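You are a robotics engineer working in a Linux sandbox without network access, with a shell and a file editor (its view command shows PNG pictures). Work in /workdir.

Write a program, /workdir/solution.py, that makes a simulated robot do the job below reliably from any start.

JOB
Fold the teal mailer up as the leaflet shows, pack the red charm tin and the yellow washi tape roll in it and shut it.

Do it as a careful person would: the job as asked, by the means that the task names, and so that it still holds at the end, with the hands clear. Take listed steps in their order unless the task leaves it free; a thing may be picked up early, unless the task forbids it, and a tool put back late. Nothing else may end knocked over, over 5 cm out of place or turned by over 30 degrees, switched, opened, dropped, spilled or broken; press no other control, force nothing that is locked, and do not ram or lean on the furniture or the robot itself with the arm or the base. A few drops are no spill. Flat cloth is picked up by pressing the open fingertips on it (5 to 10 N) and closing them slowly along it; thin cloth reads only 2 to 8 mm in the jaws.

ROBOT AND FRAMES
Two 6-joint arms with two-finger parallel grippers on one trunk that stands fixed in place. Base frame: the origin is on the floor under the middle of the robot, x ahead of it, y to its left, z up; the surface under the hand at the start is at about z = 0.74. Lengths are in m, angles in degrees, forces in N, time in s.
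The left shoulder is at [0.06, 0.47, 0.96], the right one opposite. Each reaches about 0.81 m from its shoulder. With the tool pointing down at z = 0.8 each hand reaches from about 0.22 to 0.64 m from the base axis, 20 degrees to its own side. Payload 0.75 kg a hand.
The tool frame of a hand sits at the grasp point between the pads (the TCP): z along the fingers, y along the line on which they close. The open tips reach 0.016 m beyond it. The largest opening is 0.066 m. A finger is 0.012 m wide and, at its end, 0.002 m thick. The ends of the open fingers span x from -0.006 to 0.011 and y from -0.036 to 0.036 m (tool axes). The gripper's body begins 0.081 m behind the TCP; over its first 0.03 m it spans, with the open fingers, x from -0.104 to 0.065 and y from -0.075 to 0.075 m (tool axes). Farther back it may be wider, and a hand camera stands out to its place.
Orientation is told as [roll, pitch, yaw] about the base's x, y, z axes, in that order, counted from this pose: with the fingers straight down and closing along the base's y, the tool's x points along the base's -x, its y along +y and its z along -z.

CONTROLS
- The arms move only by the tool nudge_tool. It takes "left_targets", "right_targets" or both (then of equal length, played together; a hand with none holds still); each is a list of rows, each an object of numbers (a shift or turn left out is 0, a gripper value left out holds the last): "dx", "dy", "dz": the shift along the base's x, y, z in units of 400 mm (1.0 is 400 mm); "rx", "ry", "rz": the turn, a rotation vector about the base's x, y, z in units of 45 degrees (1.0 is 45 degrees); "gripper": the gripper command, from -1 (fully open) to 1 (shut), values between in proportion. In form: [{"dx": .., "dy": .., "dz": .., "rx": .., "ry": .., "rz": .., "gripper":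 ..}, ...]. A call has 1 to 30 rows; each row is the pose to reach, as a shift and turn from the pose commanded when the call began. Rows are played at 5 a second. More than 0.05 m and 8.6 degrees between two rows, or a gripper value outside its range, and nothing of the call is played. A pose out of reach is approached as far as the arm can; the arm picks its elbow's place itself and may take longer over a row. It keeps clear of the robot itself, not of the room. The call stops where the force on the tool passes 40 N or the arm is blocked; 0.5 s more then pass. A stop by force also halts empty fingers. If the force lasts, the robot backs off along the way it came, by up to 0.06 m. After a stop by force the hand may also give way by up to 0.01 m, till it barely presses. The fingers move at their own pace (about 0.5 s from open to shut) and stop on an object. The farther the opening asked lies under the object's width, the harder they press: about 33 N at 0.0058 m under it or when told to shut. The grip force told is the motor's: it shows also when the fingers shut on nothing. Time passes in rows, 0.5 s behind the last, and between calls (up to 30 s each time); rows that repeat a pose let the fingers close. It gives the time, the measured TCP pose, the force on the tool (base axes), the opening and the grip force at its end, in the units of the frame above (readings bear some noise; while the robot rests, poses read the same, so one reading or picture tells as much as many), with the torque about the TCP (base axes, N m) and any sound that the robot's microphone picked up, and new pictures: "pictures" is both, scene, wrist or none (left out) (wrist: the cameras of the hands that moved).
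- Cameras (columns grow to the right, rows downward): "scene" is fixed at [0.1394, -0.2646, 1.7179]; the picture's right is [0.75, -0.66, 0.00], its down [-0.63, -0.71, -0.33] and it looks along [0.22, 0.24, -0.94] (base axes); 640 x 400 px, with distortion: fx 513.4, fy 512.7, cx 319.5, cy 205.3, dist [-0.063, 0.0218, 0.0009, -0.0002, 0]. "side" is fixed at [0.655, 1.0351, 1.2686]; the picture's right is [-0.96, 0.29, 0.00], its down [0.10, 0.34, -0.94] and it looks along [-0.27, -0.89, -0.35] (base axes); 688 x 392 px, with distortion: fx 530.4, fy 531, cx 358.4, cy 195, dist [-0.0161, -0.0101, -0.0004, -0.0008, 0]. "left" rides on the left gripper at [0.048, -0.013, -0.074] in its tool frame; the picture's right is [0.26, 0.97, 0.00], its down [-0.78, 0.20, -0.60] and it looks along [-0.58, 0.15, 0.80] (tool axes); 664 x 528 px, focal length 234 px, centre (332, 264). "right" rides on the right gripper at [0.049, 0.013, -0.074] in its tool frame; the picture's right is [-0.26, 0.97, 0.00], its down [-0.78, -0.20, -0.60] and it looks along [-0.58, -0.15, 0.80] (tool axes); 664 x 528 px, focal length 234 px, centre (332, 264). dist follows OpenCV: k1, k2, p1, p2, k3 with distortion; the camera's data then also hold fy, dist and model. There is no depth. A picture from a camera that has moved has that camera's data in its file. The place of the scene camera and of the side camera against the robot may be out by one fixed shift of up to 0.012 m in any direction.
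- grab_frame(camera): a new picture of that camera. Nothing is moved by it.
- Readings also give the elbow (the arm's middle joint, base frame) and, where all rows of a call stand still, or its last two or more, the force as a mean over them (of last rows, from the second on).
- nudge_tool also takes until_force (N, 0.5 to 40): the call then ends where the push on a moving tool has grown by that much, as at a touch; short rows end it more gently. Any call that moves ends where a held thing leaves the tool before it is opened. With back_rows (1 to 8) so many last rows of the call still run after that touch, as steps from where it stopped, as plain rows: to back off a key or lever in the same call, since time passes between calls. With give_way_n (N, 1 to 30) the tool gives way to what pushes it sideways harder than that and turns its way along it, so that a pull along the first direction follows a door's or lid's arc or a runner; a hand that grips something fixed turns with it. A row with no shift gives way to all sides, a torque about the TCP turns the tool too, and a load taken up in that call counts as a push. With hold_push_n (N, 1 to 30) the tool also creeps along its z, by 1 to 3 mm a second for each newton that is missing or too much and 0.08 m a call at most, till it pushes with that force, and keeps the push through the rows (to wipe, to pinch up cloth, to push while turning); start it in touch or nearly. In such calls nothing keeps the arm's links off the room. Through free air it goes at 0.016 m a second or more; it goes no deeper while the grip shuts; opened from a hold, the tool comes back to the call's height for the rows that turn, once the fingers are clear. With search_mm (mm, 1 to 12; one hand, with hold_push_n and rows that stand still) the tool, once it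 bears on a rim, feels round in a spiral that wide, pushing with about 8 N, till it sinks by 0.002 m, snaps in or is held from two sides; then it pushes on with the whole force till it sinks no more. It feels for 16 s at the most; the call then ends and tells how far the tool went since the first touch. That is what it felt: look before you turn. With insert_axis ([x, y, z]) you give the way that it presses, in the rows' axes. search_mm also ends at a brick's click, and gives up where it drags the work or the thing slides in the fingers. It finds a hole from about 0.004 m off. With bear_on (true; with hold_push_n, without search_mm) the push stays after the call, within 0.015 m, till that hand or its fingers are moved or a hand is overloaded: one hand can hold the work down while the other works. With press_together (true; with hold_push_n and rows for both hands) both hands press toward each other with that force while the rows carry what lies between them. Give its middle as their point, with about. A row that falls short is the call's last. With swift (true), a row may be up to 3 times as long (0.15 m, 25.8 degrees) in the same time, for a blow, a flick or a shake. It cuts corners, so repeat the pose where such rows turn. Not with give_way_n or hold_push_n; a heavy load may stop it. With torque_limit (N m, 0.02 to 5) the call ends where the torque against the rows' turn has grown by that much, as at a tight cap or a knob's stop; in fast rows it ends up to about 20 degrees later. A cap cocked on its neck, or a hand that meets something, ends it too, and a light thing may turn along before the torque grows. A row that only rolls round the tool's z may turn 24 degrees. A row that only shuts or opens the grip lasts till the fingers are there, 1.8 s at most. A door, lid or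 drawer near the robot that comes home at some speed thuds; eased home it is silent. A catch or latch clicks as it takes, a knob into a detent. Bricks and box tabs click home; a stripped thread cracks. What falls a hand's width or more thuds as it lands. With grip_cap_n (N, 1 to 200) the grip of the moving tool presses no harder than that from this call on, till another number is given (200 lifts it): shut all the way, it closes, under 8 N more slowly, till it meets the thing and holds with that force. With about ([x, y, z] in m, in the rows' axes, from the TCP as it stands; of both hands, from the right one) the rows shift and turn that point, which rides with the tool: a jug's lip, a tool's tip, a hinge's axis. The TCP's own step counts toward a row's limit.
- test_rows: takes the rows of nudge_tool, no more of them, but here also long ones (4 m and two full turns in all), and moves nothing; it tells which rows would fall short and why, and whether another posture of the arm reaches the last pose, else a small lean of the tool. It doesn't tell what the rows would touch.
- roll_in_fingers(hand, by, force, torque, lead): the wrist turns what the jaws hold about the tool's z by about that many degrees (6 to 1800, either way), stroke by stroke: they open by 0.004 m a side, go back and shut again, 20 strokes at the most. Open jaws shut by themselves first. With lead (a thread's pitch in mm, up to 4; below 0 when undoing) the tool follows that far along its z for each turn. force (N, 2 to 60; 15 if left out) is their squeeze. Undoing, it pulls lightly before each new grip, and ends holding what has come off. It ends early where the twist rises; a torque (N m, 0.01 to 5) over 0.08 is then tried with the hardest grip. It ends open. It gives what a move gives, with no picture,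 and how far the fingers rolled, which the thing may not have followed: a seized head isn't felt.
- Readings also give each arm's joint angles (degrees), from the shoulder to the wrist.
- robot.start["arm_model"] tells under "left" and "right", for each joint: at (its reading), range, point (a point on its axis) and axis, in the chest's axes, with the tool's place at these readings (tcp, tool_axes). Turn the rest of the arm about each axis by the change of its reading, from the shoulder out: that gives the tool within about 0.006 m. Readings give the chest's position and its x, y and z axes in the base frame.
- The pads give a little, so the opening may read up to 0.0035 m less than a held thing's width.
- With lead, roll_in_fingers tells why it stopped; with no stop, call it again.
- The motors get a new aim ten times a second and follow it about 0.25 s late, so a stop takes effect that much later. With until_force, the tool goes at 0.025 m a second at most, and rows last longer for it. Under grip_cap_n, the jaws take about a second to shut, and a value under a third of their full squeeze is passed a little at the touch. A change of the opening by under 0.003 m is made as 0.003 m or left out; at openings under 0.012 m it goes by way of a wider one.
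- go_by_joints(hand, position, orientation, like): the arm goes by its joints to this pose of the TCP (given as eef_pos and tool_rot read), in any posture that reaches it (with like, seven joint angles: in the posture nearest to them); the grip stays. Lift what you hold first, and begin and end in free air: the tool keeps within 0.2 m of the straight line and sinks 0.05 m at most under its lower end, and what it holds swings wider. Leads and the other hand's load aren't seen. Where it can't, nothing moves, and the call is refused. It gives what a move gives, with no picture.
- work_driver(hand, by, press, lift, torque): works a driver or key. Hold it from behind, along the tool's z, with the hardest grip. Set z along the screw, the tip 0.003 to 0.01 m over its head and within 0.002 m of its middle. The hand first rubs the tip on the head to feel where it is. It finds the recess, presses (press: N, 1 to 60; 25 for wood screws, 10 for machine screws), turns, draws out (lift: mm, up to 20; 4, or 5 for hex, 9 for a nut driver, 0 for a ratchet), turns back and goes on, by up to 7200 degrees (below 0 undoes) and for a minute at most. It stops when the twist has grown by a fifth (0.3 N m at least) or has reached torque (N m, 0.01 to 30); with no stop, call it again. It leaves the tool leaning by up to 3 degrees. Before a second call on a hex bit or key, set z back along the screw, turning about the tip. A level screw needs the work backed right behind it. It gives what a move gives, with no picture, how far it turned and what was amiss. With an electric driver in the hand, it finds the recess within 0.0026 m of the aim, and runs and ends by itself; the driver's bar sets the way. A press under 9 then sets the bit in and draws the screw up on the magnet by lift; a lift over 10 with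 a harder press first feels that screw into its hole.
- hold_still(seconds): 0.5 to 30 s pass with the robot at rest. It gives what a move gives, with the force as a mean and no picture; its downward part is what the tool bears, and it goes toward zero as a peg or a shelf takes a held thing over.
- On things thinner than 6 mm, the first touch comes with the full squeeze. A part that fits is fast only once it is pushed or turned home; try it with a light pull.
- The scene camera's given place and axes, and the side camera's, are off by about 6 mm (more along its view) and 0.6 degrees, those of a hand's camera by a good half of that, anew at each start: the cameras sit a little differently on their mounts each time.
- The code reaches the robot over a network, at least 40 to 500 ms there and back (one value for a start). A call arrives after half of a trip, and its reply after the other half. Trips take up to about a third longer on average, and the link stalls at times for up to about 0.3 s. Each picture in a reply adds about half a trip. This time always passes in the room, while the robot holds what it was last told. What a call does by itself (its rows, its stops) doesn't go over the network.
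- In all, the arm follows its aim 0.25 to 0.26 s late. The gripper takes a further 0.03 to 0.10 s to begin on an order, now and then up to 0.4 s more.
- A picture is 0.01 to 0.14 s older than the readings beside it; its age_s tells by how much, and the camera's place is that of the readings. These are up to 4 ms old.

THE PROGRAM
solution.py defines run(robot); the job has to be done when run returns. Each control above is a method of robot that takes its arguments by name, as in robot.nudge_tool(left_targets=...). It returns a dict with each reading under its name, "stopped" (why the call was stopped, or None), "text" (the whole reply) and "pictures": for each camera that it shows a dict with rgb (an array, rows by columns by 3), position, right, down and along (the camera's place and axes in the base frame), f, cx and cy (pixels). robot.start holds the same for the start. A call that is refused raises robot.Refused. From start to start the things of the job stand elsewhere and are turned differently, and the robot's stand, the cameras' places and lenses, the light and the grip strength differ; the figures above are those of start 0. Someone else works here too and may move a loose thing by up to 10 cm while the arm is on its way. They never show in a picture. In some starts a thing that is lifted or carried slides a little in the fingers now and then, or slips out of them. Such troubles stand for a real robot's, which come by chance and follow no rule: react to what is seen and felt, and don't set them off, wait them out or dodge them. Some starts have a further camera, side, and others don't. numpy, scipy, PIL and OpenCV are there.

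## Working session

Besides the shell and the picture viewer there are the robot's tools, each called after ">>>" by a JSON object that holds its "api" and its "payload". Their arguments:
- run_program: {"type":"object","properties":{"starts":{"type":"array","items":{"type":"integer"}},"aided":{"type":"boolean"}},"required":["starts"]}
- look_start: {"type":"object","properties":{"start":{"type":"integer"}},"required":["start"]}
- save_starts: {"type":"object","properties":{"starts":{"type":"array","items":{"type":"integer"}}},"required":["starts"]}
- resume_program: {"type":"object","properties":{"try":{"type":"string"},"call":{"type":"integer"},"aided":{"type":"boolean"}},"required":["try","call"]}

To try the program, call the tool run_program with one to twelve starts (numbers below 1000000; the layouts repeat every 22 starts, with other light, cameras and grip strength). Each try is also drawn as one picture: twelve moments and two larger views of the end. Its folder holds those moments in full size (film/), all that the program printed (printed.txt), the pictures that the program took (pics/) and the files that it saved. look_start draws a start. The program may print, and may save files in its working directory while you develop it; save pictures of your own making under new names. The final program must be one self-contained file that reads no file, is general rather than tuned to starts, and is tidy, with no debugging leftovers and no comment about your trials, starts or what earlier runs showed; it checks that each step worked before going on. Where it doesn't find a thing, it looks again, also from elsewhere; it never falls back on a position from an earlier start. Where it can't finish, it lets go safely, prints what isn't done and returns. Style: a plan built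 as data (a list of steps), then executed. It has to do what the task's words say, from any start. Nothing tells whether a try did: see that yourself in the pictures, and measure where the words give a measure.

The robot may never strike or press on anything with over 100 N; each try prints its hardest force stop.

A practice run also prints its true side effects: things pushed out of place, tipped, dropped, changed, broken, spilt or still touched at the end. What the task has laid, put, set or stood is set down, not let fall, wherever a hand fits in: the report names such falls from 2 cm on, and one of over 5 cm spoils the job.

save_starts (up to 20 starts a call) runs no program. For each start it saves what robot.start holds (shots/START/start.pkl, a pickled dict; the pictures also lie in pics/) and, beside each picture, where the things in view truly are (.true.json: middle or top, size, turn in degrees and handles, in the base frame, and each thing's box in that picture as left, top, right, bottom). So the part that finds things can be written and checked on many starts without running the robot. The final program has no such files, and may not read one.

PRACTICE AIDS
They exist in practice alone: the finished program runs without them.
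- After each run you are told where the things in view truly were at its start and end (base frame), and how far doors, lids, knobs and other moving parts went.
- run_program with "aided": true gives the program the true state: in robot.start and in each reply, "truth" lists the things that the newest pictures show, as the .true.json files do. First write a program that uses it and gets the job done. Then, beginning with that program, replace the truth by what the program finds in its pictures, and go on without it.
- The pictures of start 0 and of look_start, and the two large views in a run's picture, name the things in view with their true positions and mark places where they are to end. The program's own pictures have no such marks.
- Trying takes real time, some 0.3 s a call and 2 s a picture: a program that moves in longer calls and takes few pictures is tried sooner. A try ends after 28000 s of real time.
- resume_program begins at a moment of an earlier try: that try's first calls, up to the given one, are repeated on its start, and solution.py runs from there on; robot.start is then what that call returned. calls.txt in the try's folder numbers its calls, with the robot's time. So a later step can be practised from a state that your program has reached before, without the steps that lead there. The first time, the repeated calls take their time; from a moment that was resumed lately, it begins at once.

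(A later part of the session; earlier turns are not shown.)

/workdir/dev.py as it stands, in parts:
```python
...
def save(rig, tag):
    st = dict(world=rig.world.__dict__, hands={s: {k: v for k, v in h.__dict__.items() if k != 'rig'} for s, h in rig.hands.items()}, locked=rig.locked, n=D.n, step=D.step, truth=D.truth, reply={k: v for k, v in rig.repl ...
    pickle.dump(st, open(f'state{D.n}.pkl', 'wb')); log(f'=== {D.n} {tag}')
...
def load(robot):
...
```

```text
truly, at the end (base frame, m): teal mailer middle [0.351, -0.007, 0.741], turned -88.0 degrees; red charm tin middle [0.357, -0.037, 0.752], turned 6.0 degrees; teal mailer inside top [0.355, -0.007, 0.743], turned -88.0 degrees; yellow washi tape roll middle [0.35, 0.028, 0.751], turned 90.0 degrees; teal mailer right wall top middle [0.353, -0.092, 0.8], turned to 92.9 degrees (shut 90.0, open 0.0); teal mailer left wall top middle [0.348, 0.078, 0.801], turned to 90.1 degrees (shut 90.0, open 0.0); teal mailer right outer wall middle [0.353, -0.095, 0.771], turned to 89.5 degrees (shut 90.0, open 0.0); teal mailer right front ear middle [0.322, -0.093, 0.77], turned to 89.5 degrees (shut 90.0, open 0.0); teal mailer left outer wall middle [0.348, 0.082, 0.771], turned to 89.5 degrees (shut 90.0, open 0.0); teal mailer right inner wall middle [0.353, -0.088, 0.771], turned to 86.4 degrees (shut 90.0, open 0.0); teal mailer right lid wing middle [0.354, -0.083, 0.777], turned to 92.1 degrees (shut 90.0, open 0.0); teal mailer right back ear middle [0.384, -0.091, 0.769], turned to 89.5 degrees (shut 90.0, open 0.0); teal mailer left inner wall middle [0.348, 0.075, 0.772], turned to 89.3 degrees (shut 90.0, open 0.0); teal mailer left front ear middle [0.316, 0.077, 0.77], turned to 89.5 degrees (shut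 90.0, open 0.0); teal mailer left back ear middle [0.379, 0.079, 0.769], turned to 89.5 degrees (shut 90.0, open 0.0); teal mailer left lid wing middle [0.349, 0.069, 0.777], turned to 93.9 degrees (shut 90.0, open 0.0)
truly, parts that move: teal mailer left back ear turns from 90 (shut) to 0 (open) degrees: 0 at the start, -22.6 to 145.6 on the way, 89.5 at the end; teal mailer left lid wing turns from 90 (shut) to 0 (open) degrees: 0 at the start, 0 to 160.8 on the way, 93.9 at the end; teal mailer left outer wall turns from 90 (shut) to 0 (open) degrees: -0 at the start, -0.1 to 91.1 on the way, 89.5 at the end; teal mailer left wall top turns from 90 (shut) to 0 (open) degrees: 0 at the start, -0.5 to 98.4 on the way, 90.1 at the end; teal mailer back wall turns from 90 (shut) to 0 (open) degrees: -0 at the start, -0 to 145.9 on the way, 91.1 at the end; teal mailer left inner wall turns from 90 (shut) to 0 (open) degrees: 0 at the start, 0 to 109 on the way, 89.3 at the end; teal mailer lid turns from 90 (shut) to 0 (open) degrees: -0 at the start, -3.6 to 91.4 on the way, 91.4 at the end; teal mailer right inner wall turns from 90 (shut) to 0 (open) degrees: 0 at the start, 0 to 110.3 on the way, 86.4 at the end
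The mailer is folded, packed and shut.

start 221: the program ran to its end; ended at 914 s after 554 calls; force stops 0; side effects: none; picture: runs/086_start221/film.png
truly, at the start (base frame, m): teal mailer middle [0.331, -0.11, 0.741], turned -109.0 degrees; red charm tin middle [0.384, -0.396, 0.749], turned -102.0 degrees; teal mailer inside top [0.334, -0.112, 0.743], turned -109.0 degrees; yellow washi tape roll middle [0.359, 0.201, 0.748], turned -106.0 degrees; teal mailer left outer wall middle [0.369, 0.001, 0.741], turned to -0.0 degrees (shut 90.0, open 0.0); teal mailer left wall top middle [0.38, 0.032, 0.741], turned to 0.0 degrees (shut 90.0, open 0.0); teal mailer left front ear middle [0.286, 0.021, 0.741], turned to -0.0 degrees (shut 90.0, open 0.0); teal mailer left inner wall middle [0.39, 0.063, 0.741], turned to 0.0 degrees (shut 90.0, open 0.0); teal mailer left back ear middle [0.446, -0.034, 0.741], turned to 0.0 degrees (shut 90.0, open 0.0); teal mailer front wall middle [0.25, -0.082, 0.741], turned to 0.0 degrees (shut 90.0, open 0.0); teal mailer back wall middle [0.412, -0.138, 0.741], turned to -0.0 degrees (shut 90.0, open 0.0); teal mailer right back ear middle [0.375, -0.242, 0.741], turned to 0.0 degrees (shut 90.0, open 0.0); teal mailer right lid wing middle [0.461, -0.259, 0.741], turned to 0.0 degrees (shut 90.0, open 0.0); teal mailer right inner wall middle [0.271, -0.283, 0.741], turned to 0.0 degrees (shut 90.0, open 0.0); teal mailer right wall top middle [0.282, -0.253, 0.741], turned to 0.0 degrees (shut 90.0, open 0.0); teal mailer left lid wing middle [0.525, -0.073, 0.741], turned to 0.0 degrees (shut 90.0, open 0.0)
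truly, at the end (base frame, m): teal mailer middle [0.349, -0.008, 0.741], turned -88.0 degrees; red charm tin middle [0.359, -0.035, 0.752], turned 6.0 degrees; teal mailer inside top [0.353, -0.007, 0.743], turned -88.0 degrees; yellow washi tape roll middle [0.347, 0.027, 0.751], turned -99.0 degrees; teal mailer right wall top middle [0.352, -0.093, 0.8], turned to 93.1 degrees (shut 90.0, open 0.0); teal mailer left wall top middle [0.346, 0.078, 0.801], turned to 90.0 degrees (shut 90.0, open 0.0); teal mailer right outer wall middle [0.352, -0.096, 0.771], turned to 89.5 degrees (shut 90.0, open 0.0); teal mailer right front ear middle [0.32, -0.094, 0.77], turned to 89.5 degrees (shut 90.0, open 0.0); teal mailer right inner wall middle [0.352, -0.089, 0.771], turned to 86.2 degrees (shut 90.0, open 0.0); teal mailer right lid wing middle [0.352, -0.083, 0.777], turned to 94.4 degrees (shut 90.0, open 0.0); teal mailer right back ear middle [0.383, -0.092, 0.769], turned to 89.5 degrees (shut 90.0, open 0.0); teal mailer left outer wall middle [0.345, 0.081, 0.771], turned to 89.5 degrees (shut 90.0, open 0.0); teal mailer left inner wall middle [0.346, 0.074, 0.772], turned to 89.3 degrees (shut 90.0, open 0.0); teal mailer left front ear middle [0.314, 0.076, 0.77], turned to 89.5 degrees (shut 90.0, open 0.0); teal mailer left back ear middle [0.377, 0.079, 0.769], turned to 89.5 degrees (shut 90.0, open 0.0); teal mailer left lid wing middle [0.347, 0.068, 0.777], turned to 92.2 degrees (shut 90.0, open 0.0)
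truly, parts that move: teal mailer left outer wall turns from 90 (shut) to 0 (open) degrees: -0 at the start, -0.1 to 91.6 on the way, 89.5 at the end; teal mailer left wall top turns from 90 (shut) to 0 (open) degrees: 0 at the start, -0.6 to 95.7 on the way, 90 at the end; teal mailer left front ear turns from 90 (shut) to 0 (open) degrees: -0 at the start, -24.7 to 160.4 on the way, 89.5 at the end; teal mailer left inner wall turns from 90 (shut) to 0 (open) degrees: 0 at the start, 0 to 110.5 on the way, 89.3 at the end; teal mailer left back ear turns from 90 (shut) to 0 (open) degrees: 0 at the start, -22 to 146.5 on the way, 89.5 at the end; teal mailer front wall turns from 90 (shut) to 0 (open) degrees: 0 at the start, 0 to 144.1 on the way, 89.4 at the end; teal mailer back wall turns from 90 (shut) to 0 (open) degrees: -0 at the start, -0 to 145.7 on the way, 90.9 at the end; teal mailer right back ear turns from 90 (shut) to 0 (open) degrees: 0 at the start, -23.7 to 149.3 on the way, 89.5 at the end
The mailer is folded, packed and shut.
```

```bash
cd /workdir; md5sum solution.py runs/086_start221/solution.py
python3 - <<'EOF'
from PIL import Image, ImageDraw
import glob, json, numpy as np
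W=Image.new('RGB',(4*450,3*390))
for i,s in enumerate(range(210,222)):
    f=sorted(glob.glob(f'runs/086_start{s}/pics/*_scene.png'),key=lambda p:int(p.split('/')[-1].split('_')[0]))[-1]
    c=json.load(open(f[:-4]+'.json')); d=np.array([0.347,-0.003,0.78])-c['position']
    x,y,z=(d@c[k] for k in ('right','down','along')); u,v=c['cx']+c['f']*x/z,c['cy']+c['f']*y/z
    im=Image.open(f).convert('RGB').crop((int(u-112),int(v-97),int(u+113),int(v+98))).resize((450,390),Image.BICUBIC)
    ImageDraw.Draw(im).text((6,6),str(s),fill=(255,0,0)); W.paste(im,(i%4*450,i//4*390))
W.save('v/ends.png')
EOF
ls runs/086_start212/pics | grep png | sort -n | tail -75 | head -45 | tr '\n' ' '; echo; ls runs/086_start211/pics | grep png | sort -n | sed -n '50,75p' | tr '\n' ' '
```

```text
29d9010048047e9bbaafa9489a5e5b03  solution.py
29d9010048047e9bbaafa9489a5e5b03  runs/086_start221/solution.py
329_left.png 336_left.png 344_scene.png 345_left.png 346_right.png 352_right.png 362_right.png 386_right.png 389_right.png 395_right.png 403_scene.png 404_left.png 405_right.png 415_scene.png 416_left.png 417_right.png 419_scene.png 420_left.png 423_scene.png 424_right.png 427_right.png 431_scene.png 432_left.png 434_scene.png 435_left.png 437_scene.png 438_left.png 440_scene.png 441_left.png 443_scene.png 444_left.png 451_scene.png 452_left.png 453_right.png 455_scene.png 456_left.png 459_left.png 468_scene.png 469_left.png 470_right.png 472_left.png 476_scene.png 477_right.png 479_scene.png 480_right.png 
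175_scene.png 176_left.png 177_right.png 183_right.png 193_right.png 206_scene.png 207_left.png 208_right.png 214_right.png 221_right.png 234_scene.png 235_left.png 236_right.png 242_left.png 249_left.png 261_scene.png 262_left.png 263_right.png 269_left.png 282_scene.png 283_left.png 284_right.png 303_scene.png 304_left.png 305_right.png 311_left.png 
```

View /workdir/v/ends.png

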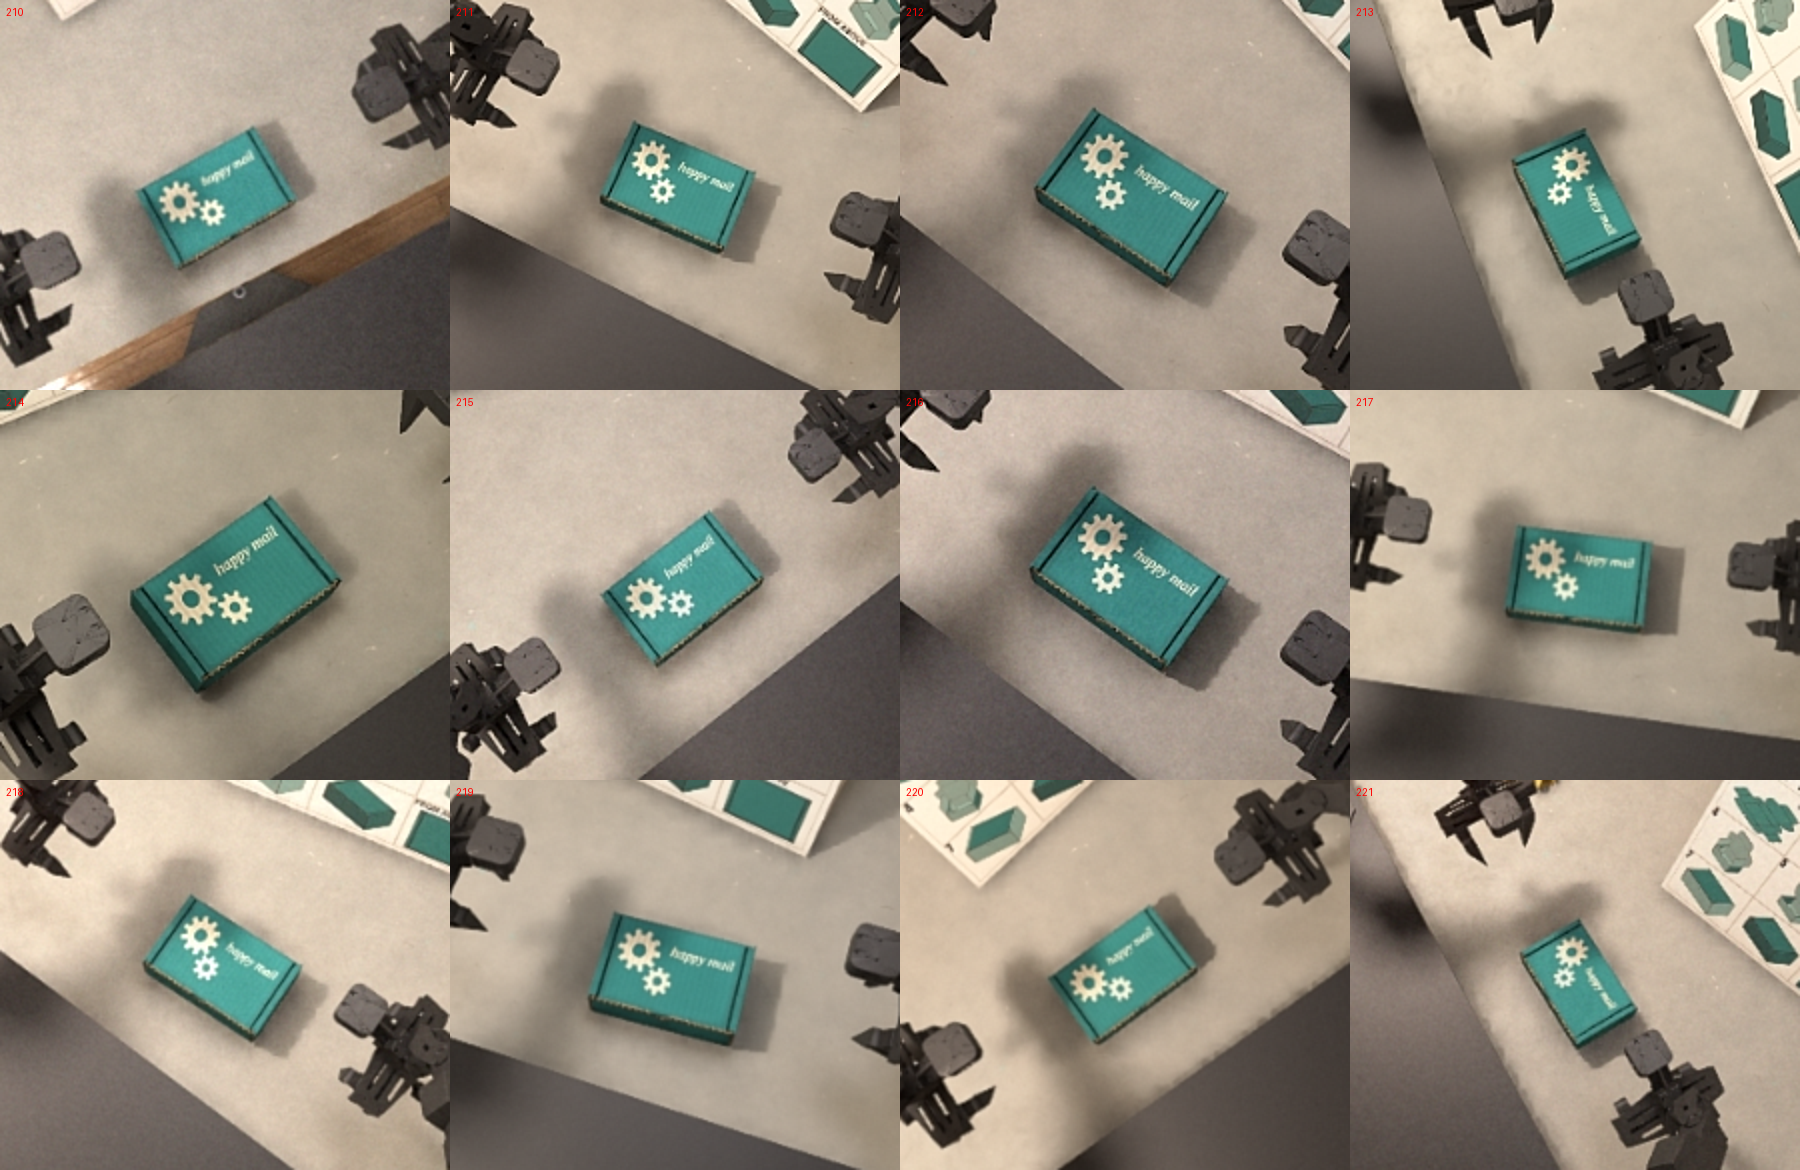

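```bash
cd /workdir && md5sum solution.py && python3 -m py_compile solution.py && echo compiles && wc -l solution.py && grep -nE "open\(|truth|pickle|imwrite|\.save\(" solution.py | head
```

```text
29d9010048047e9bbaafa9489a5e5b03  solution.py
compiles
1563 solution.py
```

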